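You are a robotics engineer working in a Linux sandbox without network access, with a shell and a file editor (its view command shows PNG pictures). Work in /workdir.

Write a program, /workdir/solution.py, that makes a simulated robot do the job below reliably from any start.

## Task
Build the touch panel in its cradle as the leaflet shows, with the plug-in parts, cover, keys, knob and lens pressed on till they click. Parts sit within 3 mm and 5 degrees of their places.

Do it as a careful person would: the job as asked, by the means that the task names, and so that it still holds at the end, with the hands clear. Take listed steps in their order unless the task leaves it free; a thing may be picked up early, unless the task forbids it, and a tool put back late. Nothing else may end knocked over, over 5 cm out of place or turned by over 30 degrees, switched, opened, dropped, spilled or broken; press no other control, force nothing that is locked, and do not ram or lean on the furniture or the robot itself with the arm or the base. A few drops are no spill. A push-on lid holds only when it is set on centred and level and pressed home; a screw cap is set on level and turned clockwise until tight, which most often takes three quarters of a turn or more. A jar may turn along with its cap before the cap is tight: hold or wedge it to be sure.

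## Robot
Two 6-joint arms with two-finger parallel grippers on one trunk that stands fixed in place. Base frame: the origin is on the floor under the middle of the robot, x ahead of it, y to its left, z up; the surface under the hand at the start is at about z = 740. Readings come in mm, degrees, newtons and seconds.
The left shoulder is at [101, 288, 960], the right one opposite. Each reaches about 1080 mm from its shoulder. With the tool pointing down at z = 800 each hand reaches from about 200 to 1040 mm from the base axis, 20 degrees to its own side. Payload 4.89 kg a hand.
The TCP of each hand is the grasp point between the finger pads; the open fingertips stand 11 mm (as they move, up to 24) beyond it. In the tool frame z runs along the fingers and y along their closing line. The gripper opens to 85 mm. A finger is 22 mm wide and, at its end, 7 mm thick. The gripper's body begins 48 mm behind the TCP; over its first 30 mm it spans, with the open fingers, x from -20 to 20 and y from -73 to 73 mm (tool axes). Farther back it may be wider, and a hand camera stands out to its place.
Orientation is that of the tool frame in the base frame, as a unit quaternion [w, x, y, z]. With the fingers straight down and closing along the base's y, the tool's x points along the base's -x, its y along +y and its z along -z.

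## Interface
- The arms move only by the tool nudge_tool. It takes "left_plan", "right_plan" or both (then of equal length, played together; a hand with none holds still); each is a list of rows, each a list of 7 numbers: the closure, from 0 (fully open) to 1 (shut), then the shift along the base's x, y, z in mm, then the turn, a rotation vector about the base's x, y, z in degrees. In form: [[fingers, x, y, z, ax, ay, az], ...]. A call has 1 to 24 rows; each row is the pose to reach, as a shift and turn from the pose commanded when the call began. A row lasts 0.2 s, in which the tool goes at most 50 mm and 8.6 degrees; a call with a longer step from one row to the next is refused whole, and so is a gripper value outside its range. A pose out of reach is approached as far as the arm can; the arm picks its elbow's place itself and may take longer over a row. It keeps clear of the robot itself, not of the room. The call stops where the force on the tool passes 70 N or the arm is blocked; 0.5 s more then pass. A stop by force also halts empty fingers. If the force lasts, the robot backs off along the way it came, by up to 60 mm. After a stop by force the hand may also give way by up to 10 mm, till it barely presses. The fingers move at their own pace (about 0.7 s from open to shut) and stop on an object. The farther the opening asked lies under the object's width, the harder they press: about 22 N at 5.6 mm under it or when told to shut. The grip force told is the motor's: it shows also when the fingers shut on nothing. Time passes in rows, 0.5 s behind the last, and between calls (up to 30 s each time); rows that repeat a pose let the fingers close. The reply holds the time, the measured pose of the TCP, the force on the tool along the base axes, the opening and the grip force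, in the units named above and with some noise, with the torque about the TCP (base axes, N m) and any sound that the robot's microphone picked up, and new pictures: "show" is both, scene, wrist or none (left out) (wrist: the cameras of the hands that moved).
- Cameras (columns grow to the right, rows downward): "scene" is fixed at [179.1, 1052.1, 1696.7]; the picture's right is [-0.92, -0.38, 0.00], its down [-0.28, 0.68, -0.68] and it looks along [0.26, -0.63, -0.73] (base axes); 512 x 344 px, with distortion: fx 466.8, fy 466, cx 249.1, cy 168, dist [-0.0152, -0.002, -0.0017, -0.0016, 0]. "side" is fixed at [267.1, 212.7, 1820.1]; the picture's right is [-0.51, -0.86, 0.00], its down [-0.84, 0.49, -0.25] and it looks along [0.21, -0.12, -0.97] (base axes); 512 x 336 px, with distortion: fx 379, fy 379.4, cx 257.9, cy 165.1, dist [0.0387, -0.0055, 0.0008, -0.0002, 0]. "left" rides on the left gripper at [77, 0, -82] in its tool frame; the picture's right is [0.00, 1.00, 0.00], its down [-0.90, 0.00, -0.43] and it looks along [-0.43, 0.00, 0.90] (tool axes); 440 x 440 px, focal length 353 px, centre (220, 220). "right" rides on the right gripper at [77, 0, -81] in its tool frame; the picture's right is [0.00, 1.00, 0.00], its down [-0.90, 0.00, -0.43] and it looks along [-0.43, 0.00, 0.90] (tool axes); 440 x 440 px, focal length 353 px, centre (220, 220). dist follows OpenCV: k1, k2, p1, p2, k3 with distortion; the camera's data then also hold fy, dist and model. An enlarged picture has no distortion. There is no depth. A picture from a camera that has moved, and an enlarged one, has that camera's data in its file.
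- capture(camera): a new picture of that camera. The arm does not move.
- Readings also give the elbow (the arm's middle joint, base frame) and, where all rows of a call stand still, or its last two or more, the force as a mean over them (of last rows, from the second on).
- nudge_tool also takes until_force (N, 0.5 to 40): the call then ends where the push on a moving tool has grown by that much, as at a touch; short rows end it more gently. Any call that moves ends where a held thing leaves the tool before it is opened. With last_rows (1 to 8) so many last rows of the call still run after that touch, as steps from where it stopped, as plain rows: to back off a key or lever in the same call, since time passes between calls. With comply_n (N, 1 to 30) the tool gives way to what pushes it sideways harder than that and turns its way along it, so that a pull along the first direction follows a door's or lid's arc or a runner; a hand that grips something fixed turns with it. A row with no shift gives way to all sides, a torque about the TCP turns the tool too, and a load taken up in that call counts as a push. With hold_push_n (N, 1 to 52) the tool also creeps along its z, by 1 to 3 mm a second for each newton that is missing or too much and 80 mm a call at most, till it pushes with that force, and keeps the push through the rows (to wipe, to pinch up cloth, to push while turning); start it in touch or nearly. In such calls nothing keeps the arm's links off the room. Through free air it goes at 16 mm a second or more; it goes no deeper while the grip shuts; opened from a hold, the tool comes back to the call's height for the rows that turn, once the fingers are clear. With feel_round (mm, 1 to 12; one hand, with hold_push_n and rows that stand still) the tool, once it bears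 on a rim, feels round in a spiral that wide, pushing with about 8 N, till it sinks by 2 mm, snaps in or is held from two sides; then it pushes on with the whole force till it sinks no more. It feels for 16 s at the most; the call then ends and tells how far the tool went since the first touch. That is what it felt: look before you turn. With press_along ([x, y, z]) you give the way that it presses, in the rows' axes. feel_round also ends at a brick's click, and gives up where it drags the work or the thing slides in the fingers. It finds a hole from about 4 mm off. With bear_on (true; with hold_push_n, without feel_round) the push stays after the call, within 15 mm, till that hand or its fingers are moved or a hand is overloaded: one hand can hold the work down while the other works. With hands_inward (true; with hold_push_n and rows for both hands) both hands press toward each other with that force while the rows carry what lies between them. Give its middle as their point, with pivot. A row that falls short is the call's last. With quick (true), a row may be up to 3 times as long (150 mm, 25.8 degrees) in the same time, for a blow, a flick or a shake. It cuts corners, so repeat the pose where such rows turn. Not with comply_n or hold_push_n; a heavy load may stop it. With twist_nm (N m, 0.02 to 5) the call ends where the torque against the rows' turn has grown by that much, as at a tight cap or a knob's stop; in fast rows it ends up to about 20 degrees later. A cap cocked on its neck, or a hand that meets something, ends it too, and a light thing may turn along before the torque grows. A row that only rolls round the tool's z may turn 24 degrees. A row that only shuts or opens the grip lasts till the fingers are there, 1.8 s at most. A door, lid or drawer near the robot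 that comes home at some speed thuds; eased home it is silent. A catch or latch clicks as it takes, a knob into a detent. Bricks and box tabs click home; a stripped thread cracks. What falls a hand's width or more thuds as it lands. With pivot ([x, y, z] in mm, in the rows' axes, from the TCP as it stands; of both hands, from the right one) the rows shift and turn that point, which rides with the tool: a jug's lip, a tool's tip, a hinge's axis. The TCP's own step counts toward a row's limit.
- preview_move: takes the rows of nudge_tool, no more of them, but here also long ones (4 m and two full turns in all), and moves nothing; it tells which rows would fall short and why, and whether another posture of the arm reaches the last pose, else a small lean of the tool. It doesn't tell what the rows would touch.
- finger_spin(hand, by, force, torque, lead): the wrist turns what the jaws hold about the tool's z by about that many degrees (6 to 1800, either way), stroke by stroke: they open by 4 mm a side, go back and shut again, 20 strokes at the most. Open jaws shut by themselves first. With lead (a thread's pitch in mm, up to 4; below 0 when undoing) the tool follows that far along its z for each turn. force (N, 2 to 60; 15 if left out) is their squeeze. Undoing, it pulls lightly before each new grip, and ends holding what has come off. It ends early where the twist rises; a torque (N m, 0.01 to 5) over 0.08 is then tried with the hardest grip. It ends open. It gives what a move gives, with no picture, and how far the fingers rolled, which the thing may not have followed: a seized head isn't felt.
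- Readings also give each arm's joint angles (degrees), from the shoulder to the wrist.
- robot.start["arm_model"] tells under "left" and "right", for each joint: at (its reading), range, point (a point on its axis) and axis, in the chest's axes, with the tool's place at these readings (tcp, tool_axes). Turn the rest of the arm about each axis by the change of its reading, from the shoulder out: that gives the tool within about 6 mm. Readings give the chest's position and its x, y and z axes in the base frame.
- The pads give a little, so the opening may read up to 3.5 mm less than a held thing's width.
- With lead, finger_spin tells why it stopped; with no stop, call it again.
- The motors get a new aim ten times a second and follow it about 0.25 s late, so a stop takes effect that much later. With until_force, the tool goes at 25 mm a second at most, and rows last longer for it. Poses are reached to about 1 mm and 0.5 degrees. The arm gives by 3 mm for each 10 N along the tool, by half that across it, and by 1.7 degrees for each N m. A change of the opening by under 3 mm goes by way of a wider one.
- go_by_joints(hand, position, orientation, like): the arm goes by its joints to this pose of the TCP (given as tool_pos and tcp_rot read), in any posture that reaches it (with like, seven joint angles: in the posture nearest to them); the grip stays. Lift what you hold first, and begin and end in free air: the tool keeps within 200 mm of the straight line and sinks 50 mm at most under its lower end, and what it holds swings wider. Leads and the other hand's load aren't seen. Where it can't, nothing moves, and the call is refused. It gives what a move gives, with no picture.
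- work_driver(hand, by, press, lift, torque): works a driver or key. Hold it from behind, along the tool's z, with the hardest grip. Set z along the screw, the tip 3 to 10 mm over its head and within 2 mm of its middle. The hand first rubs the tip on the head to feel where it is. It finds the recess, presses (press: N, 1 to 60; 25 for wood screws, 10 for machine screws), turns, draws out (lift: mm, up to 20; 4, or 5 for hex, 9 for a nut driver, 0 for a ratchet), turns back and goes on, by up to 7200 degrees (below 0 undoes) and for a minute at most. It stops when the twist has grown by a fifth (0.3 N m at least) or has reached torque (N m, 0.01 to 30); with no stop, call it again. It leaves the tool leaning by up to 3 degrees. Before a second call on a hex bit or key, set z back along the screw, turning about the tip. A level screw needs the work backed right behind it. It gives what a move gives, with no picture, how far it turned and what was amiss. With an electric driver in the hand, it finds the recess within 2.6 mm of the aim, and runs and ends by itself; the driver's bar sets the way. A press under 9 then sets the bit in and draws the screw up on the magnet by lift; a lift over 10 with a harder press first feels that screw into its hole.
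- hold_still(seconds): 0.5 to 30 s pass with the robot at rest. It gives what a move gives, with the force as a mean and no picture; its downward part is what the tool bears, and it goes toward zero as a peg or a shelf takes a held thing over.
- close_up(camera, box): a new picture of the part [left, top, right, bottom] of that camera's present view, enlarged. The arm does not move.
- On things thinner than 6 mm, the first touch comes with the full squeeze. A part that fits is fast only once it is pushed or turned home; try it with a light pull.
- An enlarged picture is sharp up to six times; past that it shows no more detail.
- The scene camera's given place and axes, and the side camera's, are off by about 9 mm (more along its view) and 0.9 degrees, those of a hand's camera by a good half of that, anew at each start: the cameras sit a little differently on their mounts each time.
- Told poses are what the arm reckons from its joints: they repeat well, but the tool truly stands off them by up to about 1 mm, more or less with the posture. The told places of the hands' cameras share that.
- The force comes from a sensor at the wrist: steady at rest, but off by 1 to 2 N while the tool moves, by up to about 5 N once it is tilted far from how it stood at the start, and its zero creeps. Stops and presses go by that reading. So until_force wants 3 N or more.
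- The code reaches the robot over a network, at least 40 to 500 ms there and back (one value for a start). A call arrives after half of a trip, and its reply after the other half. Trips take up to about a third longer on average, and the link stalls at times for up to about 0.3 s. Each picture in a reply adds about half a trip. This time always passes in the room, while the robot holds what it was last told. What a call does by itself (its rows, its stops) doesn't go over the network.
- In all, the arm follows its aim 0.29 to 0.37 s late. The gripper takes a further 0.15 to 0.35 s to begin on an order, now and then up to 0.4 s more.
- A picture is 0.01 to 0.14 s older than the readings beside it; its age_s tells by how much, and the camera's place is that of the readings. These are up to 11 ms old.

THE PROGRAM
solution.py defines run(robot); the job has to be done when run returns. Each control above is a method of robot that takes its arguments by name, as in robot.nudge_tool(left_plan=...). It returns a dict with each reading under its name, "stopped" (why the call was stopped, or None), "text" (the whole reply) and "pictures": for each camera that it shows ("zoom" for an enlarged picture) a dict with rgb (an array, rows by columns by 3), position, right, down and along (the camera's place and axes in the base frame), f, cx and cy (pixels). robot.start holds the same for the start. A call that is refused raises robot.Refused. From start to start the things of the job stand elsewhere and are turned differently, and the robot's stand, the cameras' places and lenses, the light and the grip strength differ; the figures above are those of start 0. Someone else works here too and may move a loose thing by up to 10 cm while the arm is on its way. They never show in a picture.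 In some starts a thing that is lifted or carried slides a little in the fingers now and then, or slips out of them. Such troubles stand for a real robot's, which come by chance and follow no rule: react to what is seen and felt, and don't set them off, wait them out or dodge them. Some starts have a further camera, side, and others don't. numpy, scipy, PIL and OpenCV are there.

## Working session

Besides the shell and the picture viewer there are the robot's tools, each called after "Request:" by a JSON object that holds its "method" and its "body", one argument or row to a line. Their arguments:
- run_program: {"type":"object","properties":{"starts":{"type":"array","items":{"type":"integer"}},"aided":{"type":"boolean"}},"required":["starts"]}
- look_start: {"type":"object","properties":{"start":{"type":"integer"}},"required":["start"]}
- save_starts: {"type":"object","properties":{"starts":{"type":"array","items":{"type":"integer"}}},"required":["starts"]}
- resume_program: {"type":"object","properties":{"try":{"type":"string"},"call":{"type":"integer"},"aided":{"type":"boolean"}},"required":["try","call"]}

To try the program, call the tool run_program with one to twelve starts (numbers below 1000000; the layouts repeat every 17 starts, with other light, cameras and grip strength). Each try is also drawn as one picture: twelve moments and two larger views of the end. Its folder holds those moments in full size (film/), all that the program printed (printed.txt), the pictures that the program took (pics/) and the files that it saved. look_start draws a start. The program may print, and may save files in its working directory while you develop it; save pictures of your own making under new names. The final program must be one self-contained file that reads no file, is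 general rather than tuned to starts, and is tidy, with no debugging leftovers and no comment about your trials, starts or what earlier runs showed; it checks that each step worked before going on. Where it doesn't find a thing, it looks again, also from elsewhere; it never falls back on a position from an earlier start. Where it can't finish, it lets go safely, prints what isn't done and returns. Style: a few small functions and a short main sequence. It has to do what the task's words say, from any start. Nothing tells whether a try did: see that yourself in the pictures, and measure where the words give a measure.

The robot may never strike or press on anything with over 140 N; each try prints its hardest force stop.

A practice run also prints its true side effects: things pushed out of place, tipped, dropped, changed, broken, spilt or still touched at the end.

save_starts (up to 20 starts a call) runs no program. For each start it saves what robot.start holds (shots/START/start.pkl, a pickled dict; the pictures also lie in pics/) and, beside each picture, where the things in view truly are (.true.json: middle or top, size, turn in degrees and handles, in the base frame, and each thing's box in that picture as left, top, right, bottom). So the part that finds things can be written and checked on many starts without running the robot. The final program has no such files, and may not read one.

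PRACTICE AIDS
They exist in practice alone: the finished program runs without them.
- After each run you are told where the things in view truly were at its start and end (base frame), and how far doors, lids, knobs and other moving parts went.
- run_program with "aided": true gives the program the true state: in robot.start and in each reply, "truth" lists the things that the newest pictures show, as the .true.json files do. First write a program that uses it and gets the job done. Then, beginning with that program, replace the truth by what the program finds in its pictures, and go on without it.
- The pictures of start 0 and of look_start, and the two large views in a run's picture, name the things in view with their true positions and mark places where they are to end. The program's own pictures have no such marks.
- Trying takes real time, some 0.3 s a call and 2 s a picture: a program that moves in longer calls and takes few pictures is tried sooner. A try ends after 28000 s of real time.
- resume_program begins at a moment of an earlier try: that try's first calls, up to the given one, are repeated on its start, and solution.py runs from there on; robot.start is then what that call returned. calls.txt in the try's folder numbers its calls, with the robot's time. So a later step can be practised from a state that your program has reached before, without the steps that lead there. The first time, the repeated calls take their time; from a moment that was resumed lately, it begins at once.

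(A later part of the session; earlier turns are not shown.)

View /workdir/view/s.png

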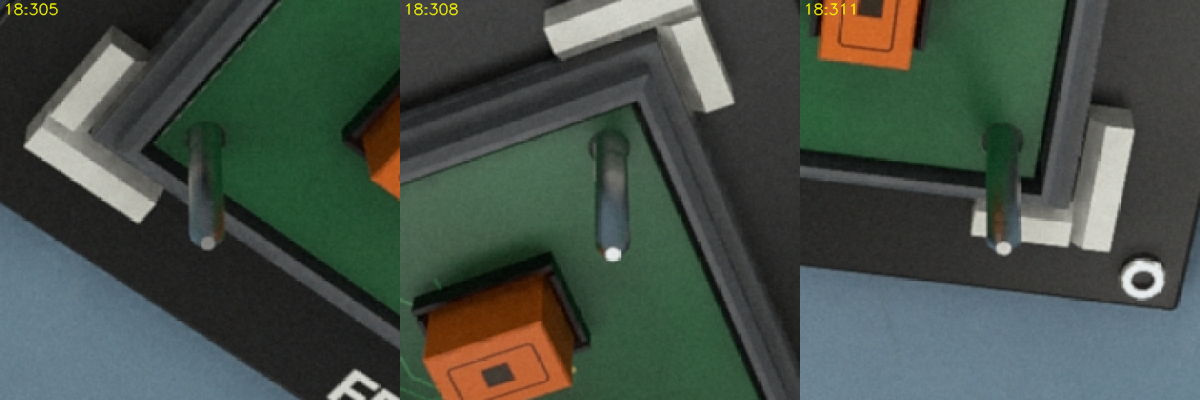

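```bash
cd /workdir && cat build.sh && wc -l src/*.py && cat src/a_geom.py src/b_parts.py
```

```text
#!/bin/bash
# build.sh dev|final
cd /workdir && python3 - "$1" <<'P'
import sys,re
s='\n\n'.join(open(f'src/{f}.py').read().rstrip('\n')+'\n' for f in('a_geom','b_parts','c_vision','d_hand','e_job'))
if sys.argv[1]=='final': s=re.sub(r'(?m)^ *(log|keep)\(.*\n','',s)
else:
    s+='\n\n'+open('src/z_dev.py').read()
    if sys.argv[1]!='dev': s+='\n\n'+open(f'src/{sys.argv[1]}.py').read()
compile(s,'solution.py','exec');open('solution.py','w').write(s);print(len(s.split('\n')),'lines')
P
  158 src/a_geom.py
  162 src/b_parts.py
  310 src/c_vision.py
  175 src/d_hand.py
  644 src/e_job.py
   12 src/x_bed.py
   24 src/x_drag.py
   26 src/x_pop.py
   25 src/x_reach.py
   32 src/x_tumble.py
   35 src/z_dev.py
 1603 total
"""Builds the touch panel in its cradle, in the order of the leaflet.

Each part is found by its colour and then by fitting its edges in the pictures
of a hand camera. Lengths are in mm, angles in degrees, forces in newtons.
"""
from dataclasses import dataclass
from functools import cached_property
from itertools import product

import cv2
import numpy as np
from scipy.ndimage import gaussian_filter
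from scipy.spatial.transform import Rotation

# ---------------------------------------------------------------- poses

UP = np.array([0.0, 0.0, 1.0])


def pose(x=0.0, y=0.0, z=0.0, ax=0.0, ay=0.0, az=0.0):
    """A 4x4 pose from a shift (mm) and a rotation vector (degrees)."""
    T = np.eye(4)
    T[:3, :3] = cv2.Rodrigues(np.radians([ax, ay, az]))[0]
    T[:3, 3] = x, y, z
    return T


def inv(T):
    return np.linalg.inv(T)


def apply(T, points):
    return np.asarray(points, float) @ T[:3, :3].T + T[:3, 3]


def norm(v):
    return np.linalg.norm(v, axis=-1)


def unit(v):
    return v / np.maximum(norm(v), 1e-9)[..., None]


def wrap(angle, period=360.0):
    return (angle + period / 2) % period - period / 2


def yaw_of(T):
    return np.degrees(np.arctan2(T[1, 0], T[0, 0]))


def tilt_of(T):
    return np.degrees(np.arccos(np.clip(T[2, 2], -1, 1)))


def step_between(A, B):
    """Shift and turn, in base axes, that lead from pose A to pose B."""
    turn = Rotation.from_matrix(B[:3, :3] @ A[:3, :3].T).as_rotvec(degrees=True)
    return np.r_[B[:3, 3] - A[:3, 3], turn]


def stepped(T, step):
    """T after a shift and a turn about its own origin, both in base axes."""
    S = pose(*step)
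    S[:3, :3] = S[:3, :3] @ T[:3, :3]
    S[:3, 3] += T[:3, 3]
    return S


def raised(T, dz):
    return pose(z=dz) @ T


def levelled(T, z=None):
    """T without its tilt, and at the height z if one is given."""
    return pose(*T[:2, 3], T[2, 3] if z is None else z, az=yaw_of(T))


def apart(A, B):
    return norm(A[:2, 3] - B[:2, 3])


# ---------------------------------------------------------------- shapes

CORNERS = np.array([[1, 1], [-1, 1], [-1, -1], [1, -1]])


def outline(size, z, at=(0, 0), inset=0.0):
    """Corners of a rectangle (size is a pair) or a circle (size is a diameter)."""
    if np.isscalar(size):
        a = np.linspace(0, 2 * np.pi, 36 if size > 11 else 16, endpoint=False)
        xy = (size / 2 - inset) * np.c_[np.cos(a), np.sin(a)]
    else:
        xy = (np.array(size) / 2 - inset) * CORNERS
    return np.c_[xy + at, np.full(len(xy), z)]


def edge_table(*columns):
    """One row for each edge: its two ends and the normals of its two faces."""
    return np.stack(np.broadcast_arrays(*columns), -2).reshape(-1, 4, 3)


def solid(size, profile, at=(0, 0), drawn=True, opaque=True):
    """A convex body as (edges, planes, vertices); profile lists z or (z, inset)."""
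    levels = [(p, 0.0) if np.isscalar(p) else p for p in profile]
    V = np.array([outline(size, z, at, inset) for z, inset in levels])
    W = np.roll(V, -1, 1)
    sides = unit(np.cross((W - V)[:-1], V[1:] - V[:-1]))
    cap = np.broadcast_to(UP, V[:1].shape)
    faces = np.concatenate([-cap, sides, cap])
    edges = np.concatenate([edge_table(V, W, faces[:-1], faces[1:]),
                            edge_table(V[:-1], V[1:], sides, np.roll(sides, 1, 1))])
    planes = np.c_[sides.reshape(-1, 3), -(sides * V[:-1]).sum(-1).ravel()]
    planes = np.vstack([planes, [0, 0, -1, levels[0][0]], [0, 0, 1, -levels[-1][0]]])
    return edges if drawn else edges[:0], planes if opaque else None, V.reshape(-1, 3)


def mark(size, z, at=(0, 0), facing=UP):
    """The rim of a hole or of a print on a level face."""
    V = outline(size, z, at)
    return edge_table(V, np.roll(V, -1, 0), facing, facing), None, V


class Shape:
    """Some solids and marks, with points along their edges."""

    def __init__(self, spacing, *pieces):
        edges = np.concatenate([p[0] for p in pieces])
        self.hulls = [p[1] for p in pieces if p[1] is not None]
        self.vertices = [p[2] for p in pieces]
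        lengths = norm(edges[:, 1] - edges[:, 0])
        counts = np.ceil(lengths / spacing).astype(int)
        along = np.concatenate([(np.arange(n) + 0.5) / n for n in counts])[:, None]
        a, b, self.face1, self.face2 = np.repeat(edges, counts, 0).transpose(1, 0, 2)
        self.points = a + (b - a) * along
        self.tangents = unit(b - a)
        bend = (self.face1 * self.face2).sum(1)
        self.sharp = (bend < 0.8) | (bend > 0.99999)

    def heights(self, T):
        return apply(T, np.concatenate(self.vertices))[:, 2]

    def hides(self, points, eye):
        """Which of the points the solids hide from the eye (in the shape's frame)."""
        hidden = np.zeros(len(points), bool)
        for planes in self.hulls:
            depth = points @ planes[:, :3].T + planes[:, 3] + 0.03
            rate = (eye - points) @ planes[:, :3].T + 1e-9
            enter = np.where(rate < 0, -depth / rate, 0).max(1)
            hidden |= enter < np.where(rate > 0, -depth / rate, 1).min(1)
        return hidden

    def edges_from(self, eye):
        """Indices of the points that show as an edge from the eye."""
        rays = eye - self.points
        front1, front2 = (rays * self.face1).sum(1) > 0, (rays * self.face2).sum(1) > 0
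        index = np.flatnonzero((front1 != front2) | (front1 & self.sharp))
        return index[~self.hides(self.points[index], eye)]
# ---------------------------------------------------------------- the parts
# A part's frame has its origin under its middle; seen from the panel's front,
# x runs to the right, y to the back and z up.

@dataclass(eq=False)
class Kind:
    name: str
    colour: str
    size: object            # footprint: (length, width) or a diameter
    height: float           # of its main body
    symmetry: float         # the least turn about z that leaves it the same
    shape: Shape
    grips: tuple = ()       # (x, y, fingertip height, yaw of the hand, width held)
    clicks: bool = False    # when it is pressed home
    tumbles: tuple = ()     # turns about x and y in which it may lie after a fall

    @property
    def radius(self):
        return norm(outline(self.size, 0)).max()

    @property
    def small(self):
        return self.radius < 30

    @property
    def angular(self):
        return not np.isscalar(self.size)

    def middle(self, T):
        return T @ pose(z=self.height / 2)

    def resting(self, T, level):
        return raised(T, level - min(T[2, 3], self.shape.heights(T).min()))

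    def lies(self, centre):
        """The ways that it may lie with its middle at that place."""
        return [centre @ pose(az=yaw) @ pose(ax=ax, ay=ay) @ pose(z=-self.height / 2)
                for ax, ay in ((0, 0), *self.tumbles)
                for yaw in np.arange(0, 360 if (ax + ay) % 180 else self.symmetry, 45)]

    def patch(self, margin):
        """A grid of points over the footprint and a margin round it."""
        x, y = np.broadcast_to(self.size, 2) / 2 + margin
        return np.mgrid[-x:x:25j, -y:y:25j, 0:1].reshape(3, -1).T


def brackets(inner, thick, arm, profile, at=(0, 0), bevel=0.0):
    """Four L-shaped corner guides round a pocket of half size inner."""
    (x, y), (low, high) = inner, profile
    walls = [((arm + thick, thick), (x + (thick - arm) / 2, y + thick / 2), (0, 1)),
             ((thick, arm), (x + thick / 2, y - arm / 2), (1, 0))]
    return [solid(size, [low, high - bevel, (high, bevel * (CORNERS * c * side < 0))], c * mid + at)
            for c in CORNERS for size, mid, side in walls]


ASLANT, ON_SIDE, ON_FRONT, ON_HEAD = (0, 52), (0, 90), (90, 0), (0, 180)


def round_part(name, colour, diameter, profile, tips, tumbles, *details, clicks=True):
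    return Kind(name, colour, diameter, profile[-1][0], 15, Shape(1.0, solid(diameter, profile), *details),
                ((0, 0, tips, 0, diameter),), clicks, tumbles)


def block_part(name, colour, size, profile, tips, tumbles, *details):
    square = size[0] == size[1]
    grips = ((0, 0, tips, 0, size[1]), (0, 0, tips, 90, size[0]))
    return Kind(name, colour, size, profile[-1][0], 90 if square else 180,
                Shape(1.0, solid(size, profile), *details), grips[:1] if square else grips, True, tumbles)


def pane(name, colour, thick, window, tips):
    shape = Shape(3.0, solid((96, 54), [0, thick]), mark(window, thick))
    return Kind(name, colour, (96, 54), thick, 180, shape,
                tuple((x, 0, tips, 0, 54) for x in (0, 12, -12, 22, -22)))


POSTS = CORNERS * (72, 42)
WINDOW = (-12, 14)
KEY_HOLES = {"green": (-54, -33), "yellow": (-24, -33), "blue": (6, -33), "red": (36, -33)}
LENS_HOLE, SHAFT = (64, -33), (64, 14)
RELAY_SOCKETS, TERMINAL_SOCKET, BUZZER_SOCKET = [(-44, 19), (-44, -19)], (46, -19), (46, 19)

CRADLE = Kind("cradle", "black", (215, 155), 10, 360, Shape(
    4.0, solid((215, 155), [0.3, 9.7]), *brackets((85.45, 55.45), 7.2, 16, (10, 17), bevel=2.5),
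    *[mark(7.8, 12.3, c * (100.6, 70.6)) for c in CORNERS]))
SHELL = Kind("back shell", "grey", (170, 110), 14, 180, Shape(
    4.0, solid((170, 110), [2.3, 7.8]), solid((163.6, 103.6), [7.8, 11.9], opaque=False),
    solid((163.5, 103.5), [7.8, 9.8], drawn=False), mark((158.8, 98.8), 14),
    *[solid(4.8, [12, 39.2, (43, 1.4)], at) for at in POSTS]),
    ((0, -52.2, 4, 0, 5.6), (25, -52.2, 4, 0, 5.6), (-25, -52.2, 4, 0, 5.6), (82.2, 0, 4, 90, 5.6)))
BOARD = Kind("circuit board", "green", (156, 96), 1.6, 360, Shape(
    3.0, solid((156, 96), [0, 1.6]), solid((33.6, 23.5), [1.6, 13.1]),
    *[solid((24.4, 17.4), [1.6, 6.3], at) for at in RELAY_SOCKETS],
    solid((32.6, 16.6), [1.6, 6.6], TERMINAL_SOCKET), solid(19.2, [1.6, 5.5], BUZZER_SOCKET),
    *[mark(6.25, 1.6, at) for at in POSTS]),
    ((0, 0, 4, 0, 24), (0, 0, 4, 90, 34)))
CARRIER = Kind("display carrier", "blue or black", (156, 96), 2.4, 360, Shape(
    3.0, solid((156, 96), [0, 2.4]), solid((105.8, 13.8), [2.4, 10.3], (-9, -33)),
    *brackets((48.55, 27.5), 2.35, 10, (2.4, 11.6), WINDOW, bevel=1.2),
    *[mark(7.4, 11, at) for at in KEY_HOLES.values()], *[mark(6.25, 2.4, at) for at in POSTS]),
    ((-5, -33, 3.6, 0, 14),))
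DISPLAY = pane("display module", "neutral", 6.6, (89.8, 47.8), 0.3)
GLASS = pane("cover glass", "tinted", 2.8, (86, 44), -1.5)
COVER = Kind("front cover", "white", (170, 110), 42.4, 360, Shape(
    3.0, solid((170, 110), [0, 42.4]), mark((90, 48), 42.4, WINDOW), mark(9, 42.4, LENS_HOLE),
    solid((101.9, 3.9), [42.4, 55.2], (-12, 42)), solid(5.9, [44.4, 53.7], SHAFT),
    *[solid((3.9, 48), [42.4, 55.2], (x, 16)) for x in (-61, 37)],
    *[mark((10, 10), 42.4, at) for at in KEY_HOLES.values()],
    *[mark((14, 3), 42.4, (x, -47)) for x, _ in KEY_HOLES.values()]),
    ((0, 42, 44, 0, 4), (37, 8, 44, 90, 4)), True)
SPACER = round_part("spacer", "white", 12, [0.5, (21.8, 0)], 12, (ON_SIDE,), mark(7.8, 21.8), clicks=False)
BUZZER = round_part("buzzer", "black", 14, [0.5, (14.4, 0)], 6, (ON_SIDE, ON_HEAD), mark(2.6, 14.5))
KNOB = round_part("knob", "black", 24.4, [1, 14.7, (16.4, 1.1)], 4, (ON_SIDE, ON_HEAD), mark(9, 0.5, facing=-UP))
LENS = round_part("lens", "amber", 15, [4.9, 14, (17, 1.5)], 6.5, (ASLANT, ON_SIDE, ON_HEAD),
                  solid(7.6, [0, 4.9]))
RELAY = block_part("relay", "orange", (20, 13), [0.8, (16, 0)], 7, (ON_SIDE, ON_FRONT, ON_HEAD),
                   mark((14.6, 7.9), 16.3), mark((4.6, 3.6), 16.3))
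TERMINAL = block_part("terminal block", "green", (28, 12), [0.6, (17, 0)], 7, (ON_SIDE, ON_FRONT, ON_HEAD),
                      *[mark(3.8, 17.2, (x, 0)) for x in range(-10, 11, 5)])
KEYS = {colour: block_part(colour + " key cap", colour, (16, 16), [5, 15, (16, 1)], 7,
                           (ASLANT, ON_SIDE, ON_HEAD), solid((8.2, 8.2), [0, 5])) for colour in KEY_HOLES}


@dataclass(eq=False)
class Step:
    kind: Kind
    host: Kind              # the part that it sits on
    seat: np.ndarray        # its pose on that part
    entry: float            # how far over its seat it first meets something


STEPS = [
    Step(SHELL, CRADLE, pose(0, 0, 10), 7),
    Step(BOARD, SHELL, pose(0, 0, 10), 33),
    Step(BUZZER, BOARD, pose(*BUZZER_SOCKET, 1.6), 4),
    Step(TERMINAL, BOARD, pose(*TERMINAL_SOCKET, 1.6), 5),
    *[Step(RELAY, BOARD, pose(*at, 1.6), 5) for at in RELAY_SOCKETS],
    *[Step(SPACER, SHELL, pose(*at, 11.6), 31.4) for at in POSTS[[1, 0, 2, 3]]],
    Step(CARRIER, SHELL, pose(0, 0, 34), 9),
    Step(DISPLAY, CARRIER, pose(*WINDOW, 2.8), 9),
    Step(GLASS, CARRIER, pose(*WINDOW, 9.6), 3),
    Step(COVER, SHELL, pose(0, 0, 8), 38),
    *[Step(KEYS[colour], COVER, pose(*at, 37.4), 5) for colour, at in KEY_HOLES.items()],
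    Step(LENS, COVER, pose(*LENS_HOLE, 37.4), 5),
    Step(KNOB, COVER, pose(*SHAFT, 44.4), 9.5),
]


def tip_reach(opening):
    """How far the fingertips stand beyond the TCP at this opening."""
    return np.interp(opening, [0, 13, 25, 43, 54, 64, 75, 85],
                     [23.9, 24.3, 24.0, 22.2, 20.3, 17.9, 14.6, 10.9])


def fingers(opening):
    """The gripper's fingers in the hand's frame: z up, y along the closing line."""
    tip, pieces = -tip_reach(opening), []
    for side in (-1, 1):
        for width, near, far, low, high in ((22, 0.5, 7, 0, 38), (16, 7, 13, 6, 38), (34, 0, 32, 36, 70)):
            middle = side * (opening + near + far) / 2
            pieces.append(solid((width, far - near), [tip + low, tip + high], (0, middle)))
    return Shape(4.0, *pieces)
```

```bash
cd /workdir && cat src/c_vision.py
```

```text
# ---------------------------------------------------------------- pictures

BENCH_Z = 740.0
BENCH_TINT = np.array([-0.19, 0.15])    # log R/G and log B/G of the bench mat in white light
HUES = {"red": (-22, 30, 0.4), "orange": (-60, -20, 0.35), "amber": (-82, -46, 0.45),
        "yellow": (-105, -70, 0.45), "green": (-170, -120, 0.28), "blue": (98, 130, 0.4),
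        "teal": (158, 230, 0.1), "bench": (122, 162, 0.14)}     # hue from, to; least saturation


def log_colours(rgb):
    return np.log(cv2.GaussianBlur(rgb.astype(np.float32), (0, 0), 1.0) + 8)


def tint_of(logs):
    return logs[..., [0, 2]] - logs[..., [1]]


def bench_colour(logs, guess=None):
    """The mat's log colour among these pixels: it is the wide bluish area."""
    logs = logs.reshape(-1, 3)[::7]
    if guess is None:
        guess = logs[np.argsort(2 * logs[:, 2] - logs[:, 1] - logs[:, 0])[int(0.7 * len(logs))]]
    for reach in (0.1, 0.07, 0.07):
        near = norm(tint_of(logs - guess)) < reach
        if near.mean() > 0.1:
            guess = np.median(logs[near], 0)
    return guess


def camera_pose(picture):
    axes = np.column_stack([picture[k] for k in ("right", "down", "along")])
    return pose(*picture["position"], *Rotation.from_matrix(axes).as_rotvec(degrees=True))


class View:
    """A picture of a hand's camera."""

    def __init__(self, hand, picture):
        self.hand, self.hand_at, self.fingers = hand, hand.at, fingers(hand.opening)
        self.rgb, self.f = np.asarray(picture["rgb"]), picture["f"]
        self.centre = np.array([picture["cx"], picture["cy"]]) - 0.5
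        self.size = np.array(self.rgb.shape[1::-1])

    @property
    def camera(self):
        return self.hand_at @ self.hand.mount

    def project(self, points):
        q = apply(inv(self.camera), points)
        return q[..., :2] / np.maximum(q[..., 2:], 1.0) * self.f + self.centre

    def on_level(self, pixels, z):
        """The points at height z that these pixels show."""
        rays = np.c_[(pixels - self.centre) / self.f, np.ones(len(pixels))] @ self.camera[:3, :3].T
        return self.camera[:3, 3] + rays * (z - self.camera[2, 3]) / rays[:, 2:]

    def scale(self, T):
        """Pixels to the mm at the pose T."""
        return self.f / (inv(self.camera) @ T)[2, 3]

    def sample(self, image, points):
        """Values of an image where the points show; zero outside the picture."""
        uv = self.project(points).astype(np.float32)
        grid = uv.reshape(len(uv), -1, 2)
        return cv2.remap(np.asarray(image, np.float32), grid, None, cv2.INTER_LINEAR).reshape(uv.shape[:-1])

    def silhouette(self, shape, T, grow=0):
        mask = np.zeros(self.rgb.shape[:2], np.uint8)
        for vertices in shape.vertices:
            corners = self.project(apply(T, vertices)).round().astype(np.int32)
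            cv2.fillConvexPoly(mask, cv2.convexHull(corners), 1)
        return cv2.dilate(mask, np.ones((2 * grow + 1,) * 2, np.uint8)) > 0

    def colours_ahead(self):
        """The log colours of the pixels that show the bench right before the robot."""
        patch = Shape(100, solid((330, 800), [-1, 0], (595, 50)))
        shown = self.silhouette(patch, pose(z=BENCH_Z)) & ~self.silhouette(self.fingers, self.hand_at, 6)
        return log_colours(self.rgb)[shown]

    @cached_property
    def tones(self):
        return cv2.GaussianBlur(np.sqrt(self.rgb.astype(np.float32) * 255), (0, 0), 0.8)

    @cached_property
    def grain(self):
        return np.percentile(norm(np.diff(self.tones, axis=0)), 40)

    @cached_property
    def contrast(self):
        """How clear an edge each pixel lies on, 0 to 1, for eight directions of its normal."""
        dx, dy = (cv2.Sobel(self.tones, -1, *order) / 8 for order in ((1, 0), (0, 1)))
        slopes = np.array([norm(dx * np.cos(a) + dy * np.sin(a)) for a in np.arange(8) * np.pi / 8])
        slopes = np.maximum(slopes - 1.5 * np.median(slopes), 0).astype(np.float32)
        return slopes / (slopes + 6)

    @cached_property
    def colours(self):
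        """A mask for each colour name, balanced on the bench mat."""
        logs = log_colours(self.rgb)
        logs -= bench_colour(logs, self.hand.mat)
        tint, light = tint_of(logs) + BENCH_TINT, logs.mean(-1)
        strength, hue = norm(tint), np.degrees(np.arctan2(tint[..., 1], tint[..., 0]))
        masks = {name: ((hue - low) % 360 < high - low) & (strength > least)
                 for name, (low, high, least) in HUES.items()}
        neutral = (strength < 0.14) | (light < -0.85) & (strength < 0.3)
        masks["bench"] &= ~masks["blue"] & ~neutral
        masks.update(neutral=neutral, white=neutral & (light > -0.2), grey=neutral & (light < 0.15),
                     black=neutral & (light < -0.3), tinted=neutral | masks["teal"])
        masks.update({"blue or black": masks["blue"] | masks["black"], "any": True})
        clear = ~self.silhouette(self.fingers, self.hand_at, 6)
        return {name: mask & clear for name, mask in masks.items()}

    def edges(self, shape, T, others=()):
        """The edge points of a shape at T that show: index, pixel and normal in the picture."""
        eye = self.camera[:3, 3]
        index = shape.edges_from(apply(inv(T), eye))
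        points = apply(T, shape.points[index])
        pixels = self.project(points)
        shown = ((pixels > 3) & (pixels < self.size - 4)).all(1)
        for other, at in ((self.fingers, self.hand_at), *others):
            shown &= ~other.hides(apply(inv(at), points), apply(inv(at), eye))
        along = unit(self.project(points + 0.1 * shape.tangents[index] @ T[:3, :3].T) - pixels)
        return index[shown], pixels[shown], (along[:, ::-1] * (1, -1))[shown]

    def edge_offsets(self, pixels, normals, reach):
        """How far along each normal the picture has an edge, in pixels; nan for none."""
        if not len(pixels):
            return np.zeros(0)
        steps = np.arange(-np.ceil(reach) - 1, np.ceil(reach) + 1.1, 0.5)
        lines = pixels[:, None] + steps[:, None] * normals[:, None]
        sideways = (normals[:, ::-1] * (1, -1))[:, None]
        tones = np.mean([cv2.remap(self.tones, (lines + k * sideways).astype(np.float32), None,
                                   cv2.INTER_CUBIC, borderMode=cv2.BORDER_REPLICATE)
                         for k in (-2, -1, 0, 1, 2)], 0)
        slope = norm(tones[:, 2:] - tones[:, :-2])
        before, here, after = slope[:, :-2], slope[:, 1:-1], slope[:, 2:]
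        peaks = (here >= before) & (here > after) & (here > 2 + 2 * self.grain)
        merit = peaks * np.sqrt(here) * np.exp(-1.5 * (steps[2:-2] / reach) ** 2)
        places = steps[2:-2] + 0.25 * (before - after) / np.minimum(before - 2 * here + after, -1e-6)
        return np.where(peaks.any(1), places[np.arange(len(places)), merit.argmax(1)], np.nan)


# ---------------------------------------------------------------- fitting shapes to pictures

def edge_equations(shape, view, T, reach, others=()):
    """Edge points, how a shift of each shows in the picture, its misfit and its weight."""
    index, pixels, normals = view.edges(shape, T, others)
    reach = max(2.0, reach * view.scale(T))
    offsets = view.edge_offsets(pixels, normals, reach)
    ok = np.isfinite(offsets)
    points, normals, offsets = apply(T, shape.points[index[ok]]), normals[ok], offsets[ok]
    q = apply(inv(view.camera), points)
    slopes = np.c_[normals, -(normals * q[:, :2]).sum(1) / q[:, 2]] @ view.camera[:3, :3].T
    weights = 4 / (1 + (3 * offsets / reach) ** 2)
    return points, slopes, offsets * q[:, 2] / view.f, weights


def twist_rows(points, slopes, frame):
    """The same slopes for a shift and a turn in the given frame."""
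    slopes = slopes @ frame[:3, :3]
    return np.c_[slopes, np.radians(np.cross(apply(inv(frame), points), slopes))]


def improved(x, rows, misfits, weights, spread):
    """One Gauss-Newton step; spread tells how far x is expected to lie from zero."""
    prior = 1 / np.maximum(spread, 1e-3) ** 2
    normal = rows.T @ (rows * weights[:, None]) + np.diag(prior)
    return x + np.linalg.solve(normal, rows.T @ (weights * misfits) - prior * x)


def fit(shape, views, T, spread, frame=None, others=(), reaches=(2, 1.5, 1, 0.7, 0.5, 0.5)):
    """The pose near T that lays the shape's edges on those in the views."""
    frame = T if frame is None else frame
    local, x = inv(frame) @ T, np.zeros(6)
    for reach in reaches:
        equations = [edge_equations(shape, v, frame @ pose(*x) @ local, reach, others) for v in views]
        points, slopes, misfits, weights = map(np.concatenate, zip(*equations))
        x = improved(x, twist_rows(points, slopes, frame @ pose(*x[:3])), misfits, weights, spread)
    return frame @ pose(*x) @ local


def edge_merits(shape, view, T, frame, steps, slack):
    """How well the shape's edges meet the picture's, within slack, after each step in the frame."""
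    index, _, normals = view.edges(shape, T)
    if len(index) < 12:
        return 0
    few = slice(None, None, 1 + len(index) // 250)
    points = apply(inv(frame) @ T, shape.points[index[few]])
    channel = np.round(np.arctan2(normals[few, 1], normals[few, 0]) * 8 / np.pi).astype(int) % 8
    turns = Rotation.from_rotvec(steps[:, 3:], degrees=True).as_matrix()
    moved = points @ turns.transpose(0, 2, 1) + steps[:, None, :3]
    uv = view.project(apply(frame, moved)).round().astype(int).clip(0, view.size - 1)
    slack *= view.scale(T)
    kernel = np.ones((2 * int(slack * 0.7) + 1,) * 2, np.uint8)
    maps = np.array([cv2.GaussianBlur(cv2.dilate(m, kernel), (0, 0), 0.4 + slack / 3) for m in view.contrast])
    return maps[channel, uv[..., 1], uv[..., 0]].mean(1)


def snap(shape, views, T, span, frame=None):
    """Coarse to fine search for the best edge match, within span along the frame's axes."""
    frame, span = T if frame is None else frame, np.array(span, float)
    count = {1: 15, 2: 15, 3: 11, 4: 7}.get(np.count_nonzero(span), 5)
    for _ in range(3):
        steps = np.array(list(product(*[np.linspace(-s, s, count if s else 1) for s in span])))
        merit = sum(edge_merits(shape, v, T, frame, steps, span[:3].max() / (count - 1)) for v in views)
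        best = frame @ pose(*steps[np.argmax(merit - 0.002 * norm(steps / (span + 1e-9)))])
        T, frame, span = best @ inv(frame) @ T, best, span * 2.4 / (count - 1)
    return T


def support(shape, view, T, others=()):
    """The share of a shape's edge points that the picture bears out."""
    _, pixels, normals = view.edges(shape, T, others)
    slack = max(1.0, 0.35 * view.scale(T))
    offsets = view.edge_offsets(pixels, normals, 1.5 * slack)
    return (np.abs(offsets) < slack).sum() / max(len(offsets), 30)


def likeness(kind, view, T):
    """How well a part at T explains the picture, by its edges and its colour; 0 to 1."""
    inside = view.silhouette(kind.shape, T)
    gap = 1 + int(view.scale(T))
    band = view.silhouette(kind.shape, T, 3 * gap) & ~view.silhouette(kind.shape, T, gap)
    share, spill = ((view.colours[kind.colour] & m).sum() / max(m.sum(), 1) for m in (inside, band))
    shown = len(view.edges(kind.shape, T)[0])
    whole = len(kind.shape.edges_from(apply(inv(T), view.camera[:3, 3])))
    return support(kind.shape, view, T) * min(1, share / 0.65) * (1 - spill / 2) * min(1, shown / whole / 0.8)


def footprint_kernel(corners, cell):
    """Weights that reward a colour inside a footprint and count it against all round."""
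    half = int(norm(corners).max() / cell) + 7
    inside = np.zeros((2 * half + 1,) * 2, np.uint8)
    cv2.fillConvexPoly(inside, cv2.convexHull((corners / cell + half).round().astype(np.int32)), 1)
    distance = cv2.distanceTransform(1 - inside, cv2.DIST_L2, 3)
    band = (distance > 1.5) & (distance < 4.5)
    return np.float32(inside / inside.sum()), np.float32(band / band.sum())


def blobs(kind, view, level, count):
    """Rough poses where a patch of the part's colour and size lies on the bench."""
    cell = np.min(kind.size) / (10 if kind.small else 22)
    z = level + kind.height * 0.6
    seen = view.on_level(view.size * np.array([[0, 0], [1, 0], [0, 0.85], [1, 0.85]]), z)
    xs, ys = (np.arange(seen[:, i].min(), seen[:, i].max(), cell) for i in (0, 1))
    grid = np.stack(np.broadcast_arrays(xs[None], ys[:, None], z), -1)
    colour, bench = (view.sample(view.colours[name], grid) for name in (kind.colour, "bench"))
    yaws = np.arange(0, min(kind.symmetry, 180), 15 if kind.small else 6)
    merits = []
    for yaw in yaws:
        inside, band = footprint_kernel(apply(pose(az=yaw), outline(kind.size, 0))[:, :2], cell)
        filled, spilt, free = (cv2.filter2D(m, -1, k, borderType=cv2.BORDER_CONSTANT)
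                               for m, k in ((colour, inside), (colour, band), (bench, band)))
        merits.append((filled - 0.7 * spilt) * np.minimum(1, free / 0.4))
    merit, turn, found = np.max(merits, 0), np.argmax(merits, 0), []
    while len(found) < count and merit.max() > 0.35:
        row, column = np.unravel_index(merit.argmax(), merit.shape)
        found.append(pose(xs[column], ys[row], level, az=yaws[turn[row, column]]))
        cv2.circle(merit, (int(column), int(row)), int(1.2 * kind.radius / cell), 0, -1)
    return found


def sightings(kind, view, level, count=3):
    """Where parts of this kind may lie in the view, as (likeness, pose), the best first."""
    found = []
    for rough in blobs(kind, view, level, count):
        slack = 4 if kind.small else 14
        turn = kind.angular * (45 if kind.small else 8)
        tries = []
        for flip in range(0, int(kind.symmetry), 90 if kind.small else 180):
            T = snap(kind.shape, [view], rough @ pose(az=flip), (slack, slack, 0, 0, 0, turn))
            T = fit(kind.shape, [view], T, (3, 3, 0 if kind.small else 3, 0, 0, turn))
            tries.append((likeness(kind, view, T), T))
        found.append(max(tries, key=lambda s: s[0]))
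    return sorted(found, key=lambda s: -s[0])


def lumps(kind, views, place, reach, taken, count=1):
    """Over a place, the middles of lumps that views from several sides show in the part's colour."""
    grid = place[:3, 3] + np.moveaxis(np.mgrid[-reach:reach:2.5, -reach:reach:2.5, -20:100:2.5], 0, -1)
    shown = np.mean([v.sample(v.colours[kind.colour], grid) for v in views], 0)
    denied = np.max([v.sample(v.colours["any"] ^ v.colours[kind.colour], grid) for v in views], 0)
    merit = gaussian_filter(shown * (1 - denied), 2) - 1.5 * gaussian_filter(shown * (1 - denied), 6)
    known = [kind.middle(T) for T in taken]
    for _ in range(count):
        for T in known:
            merit[norm(grid[..., :2] - T[:2, 3]) < kind.radius + 4] = -1
        known.append(pose(*grid.reshape(-1, 3)[merit.argmax()]))
    return known[len(taken):]


def weighed(kind, views, T):
    """Fits a guess to views from several sides; returns its score, its likeness and its pose."""
    span, reaches = ((4, 4, 5, 0, 0, 25), (2, 1.5, 1, 1)) if kind.small else ((8, 8, 10, 0, 0, 4), (3, 2, 2, 1.5, 1, 1))
    T = snap(kind.shape, views, T, span, pose(*kind.middle(T)[:3, 3]))
    T = fit(kind.shape, views, T, (4, 4, 4, 4, 4, 4 * kind.angular), kind.middle(T), reaches=reaches)
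    singly = [(v, fit(kind.shape, [v], T, (0.5, 0.5, 0, 0, 0, 0), pose(), reaches=(1, 0.7, 0.5))) for v in views]
    merit = np.mean([likeness(kind, v, U) for v, U in singly]) * (kind.shape.heights(T).min() > BENCH_Z - 5)
    return merit * np.sqrt(sum(len(v.edges(kind.shape, U)[0]) for v, U in singly)), merit, T


def best_pose(kind, views, guesses):
    """The likeness and pose of the best guess; a doubtful small part is also tried propped up."""
    tries = sorted((weighed(kind, views, T) for T in guesses), key=lambda s: -s[0])
    if kind.small and 0.35 < tries[0][1] < 0.8:
        propped = [stepped(kind.middle(T), (0, 0, 0, ax, ay, 0)) @ pose(z=-kind.height / 2)
                   for _, _, T in tries[:4] for ax, ay, _ in outline(44, 0)[::6]]
        tries = sorted(tries + [weighed(kind, views, T) for T in propped], key=lambda s: -s[0])
    log('poses', kind.name, [(round(a, 1), round(b, 2), round(tilt_of(T)), int(np.sign(T[:3, 2] @ tries[0][2][:3, 2]))) for a, b, T in tries[:6]])
    return tries[0][1:]
```

```bash
cd /workdir && cat src/d_hand.py
```

```text
# ---------------------------------------------------------------- the arms
# A hand's frame is its tool's, turned so that z points up; its camera looks along x.

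TOOL_TO_HAND = np.diag([-1.0, 1.0, -1.0, 1.0])
FULL_OPENING = 85.0
ARM_OFFSET = 133.0          # how far the wrist stands beside the plane of its arm
ARM_REACH = (285.0, 855.0)  # of the upright hand, from the arm's first axis
WRIST = pose(z=242)         # in the hand's frame


class Setback(Exception):
    """Something didn't work out; the step may be tried again."""


class DeadEnd(Exception):
    """Something didn't work out, and another try won't mend it."""


@dataclass
class Load:
    kind: Kind
    held: np.ndarray        # the part's pose in the hand
    width: float            # between the fingers

    def __post_init__(self):
        self.as_gripped = self.held

    def fills(self, opening):
        return max(0.7, self.width - 4.5) < opening < self.width + 3


class Hand:
    def __init__(self, robot, name):
        self.robot, self.name, self.side = robot, name, 1 if name == "left" else -1
        start = robot.start
        first_axis = np.array(start["arm_model"][name]["point"][0]) @ np.array(start["chest axes"])
        self.base = (first_axis + start["chest position"])[:2]
        self.mat = self.cradle = None   # the bench's colour and the cradle's pose, as this hand finds them
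        self.load, self.clicks = None, 0
        self.read(start)
        self.aim, self.closure = self.at, 0.0
        picture = start["pictures"].get(name) or self.picture()
        self.mount = inv(self.at) @ camera_pose(picture)    # the camera's pose on the hand
        self.first_view = View(self, picture)

    def read(self, reply):
        w, x, y, z = reply[self.name + "_tcp_rot"]
        turn = Rotation.from_quat([x, y, z, w]).as_rotvec(degrees=True)
        self.at = pose(*reply[self.name + "_tool_pos"], *turn) @ TOOL_TO_HAND
        self.opening = reply[self.name + "_grip_width"]
        heard = " ".join(line for line in reply["text"].splitlines() if line.startswith("heard"))
        self.clicks += heard.count("snap") + heard.count("click") - heard.count("pop")

    def distance(self, T):
        return norm(T[:2, 3] - self.base)

    def shortfall(self, T):
        return abs(self.distance(T) - np.clip(self.distance(T), *ARM_REACH))

    def heading(self, T):
        """The hand's yaw at T that leaves the wrist in the middle of its range."""
        dx, dy = (T @ WRIST)[:2, 3] - self.base
        beside = np.arcsin(min(1, ARM_OFFSET / np.hypot(dx, dy)))
        return np.degrees(np.arctan2(dy, dx) + self.side * beside)

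    def twist(self, T):
        """How far the wrist is turned from the middle of its range."""
        return np.degrees(np.arctan2(*(pose(az=-self.heading(T)) @ T)[1, :2]))

    def may_lean(self, T):
        """Tells if camera, gripper and wrist stay off the bench with the fingertips on it like this."""
        outward = np.sin(np.arctan2((pose(az=-self.heading(T)) @ T)[0, 2], T[2, 2]))
        return T[2, 0] < 0.62 and abs(T[2, 1]) < 0.33 and T[2, 2] > max(0.52, 0.5 - 0.38 * outward)

    def route(self, A, goals, pace, turn_pace):
        """Poses along straight legs through the goals, turning the way the wrist can."""
        def numbers(T):
            yaw = self.heading(T) + self.twist(T)
            return np.r_[T[:3, 3], step_between(pose(), pose(az=-yaw) @ T)[3:], yaw]

        poses = []
        for a, b in zip(map(numbers, (A, *goals)), map(numbers, goals)):
            count = int(max(norm((b - a)[:3]) / pace, norm((b - a)[3:]) / turn_pace)) + 1
            poses += [pose(*q[:3], az=q[6]) @ pose(0, 0, 0, *q[3:6]) for q in np.linspace(a, b, count + 1)[1:]]
        return poses

    def plan(self, poses):
        """The rows for these poses; a turn past half a turn goes on counting."""
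        rows, turn = [], np.zeros(3)
        for T in poses:
            shift, short = np.split(step_between(self.aim, T), 2)
            turn = min(short, short - 360 * unit(short), key=lambda way: norm(way - turn))
            rows.append(np.r_[self.closure, shift, turn].tolist())
        return {self.name + "_plan": rows}

    def can_go(self, *goals):
        try:
            reply = self.robot.preview_move(**self.plan(self.route(self.aim, goals, 500, 80)))
        except self.robot.Refused:
            return False
        return "fall short" not in reply["text"]

    def move(self, *goals, pace=45, opening=None, rest=0, **options):
        """Goes through the goals; returns why the robot stopped, or None."""
        if opening is not None:
            self.closure = float(np.clip(1 - opening / FULL_OPENING, 0, 1))
        poses, stopped = self.route(self.aim, goals, pace, 8) + [goals[-1]] * rest, None
        while poses and not stopped:
            rows, poses = poses[:21], poses[21:]
            reply = self.robot.nudge_tool(**self.plan(rows), **options)
            self.read(reply)
            short = norm(step_between(self.at, rows[-1])) > 3.5
            stopped = reply["stopped"] or ("fell short" if short else None)
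            self.aim = self.at if stopped else rows[-1]
            if self.load and not self.load.fills(self.opening):
                raise Setback("it slipped in the fingers")
        return stopped

    def go(self, *goals, **options):
        """A move through free air."""
        stopped = self.move(*goals, **options)
        if stopped and ("fell short" in stopped or "left the tool" in stopped):
            stopped = self.move(goals[-1], **options)
        if stopped:
            raise Setback(f"the {self.name} hand didn't get there ({stopped})")

    def settle(self, goal, within=0.4):
        """Corrects the aim until the hand truly stands at the goal."""
        for _ in range(4):
            error = step_between(self.at, goal)
            if max(norm(error[:2]), abs(error[2]) / 3, norm(error[3:])) < within:
                break
            self.go(stepped(self.aim, error), pace=5, rest=1)

    def set_opening(self, opening):
        if "left the tool" in (self.move(self.aim, opening=opening, rest=2) or ""):
            self.move(self.aim, rest=2)

    def push_down(self, depth, force, pace=2.0):
        """Sinks by depth at most, till the push has grown by force; tells if it has."""
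        start = self.aim
        stopped = self.move(raised(start, -depth), pace=pace, until_force=force)
        if stopped:
            self.aim = raised(start, self.at[2, 3] - start[2, 3])
        return bool(stopped)

    def picture(self):
        return self.robot.capture(camera=self.name)["pictures"][self.name]

    def look(self, T=None, radius=None):
        """A new view, enlarged on the ball of that radius round T if one is given."""
        if T is not None:
            whole = self.first_view
            as_then = whole.hand_at @ inv(self.at) @ T
            half = max(radius * whole.scale(as_then), whole.size[0] / 12)
            if half < 0.47 * whole.size.min():
                middle = whole.project(as_then[:3, 3]).clip(half, whole.size - half)
                box = np.r_[middle - half, middle - half].astype(int) + (0, 0, int(2 * half), int(2 * half))
                return View(self, self.robot.close_up(camera=self.name, box=box.tolist())["pictures"]["zoom"])
        return View(self, self.picture())

    def view_from_above(self, T, height, radius=None, yaw=None, slant=12):
        """Takes the open hand to where its camera sees T from that height, and looks."""
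        yaw = yaw_of(self.aim) if yaw is None else yaw
        ahead = 77 - height * np.tan(np.radians(slant))
        for nearer, turn in product((0, 50, 100), (0, 45, -45, 90, -90, 135, -135, 180)):
            x, y = T[:2, 3] + nearer * unit(self.base + (400, 0) - T[:2, 3])
            goal = pose(x, y, T[2, 3] + height - 82, az=yaw + turn) @ pose(ahead)
            if self.shortfall(goal) < 20 and self.can_go(goal):
                self.go(goal, opening=FULL_OPENING, rest=2)
                return self.look(T if radius else None, radius)
        raise Setback(f"the {self.name} hand can't look at {T[:2, 3].round()}")

    def views_round(self, T, height, radius, slant):
        return [self.view_from_above(T, height, radius, self.heading(T) + turn, slant) for turn in (-120, 0, 120)]
```

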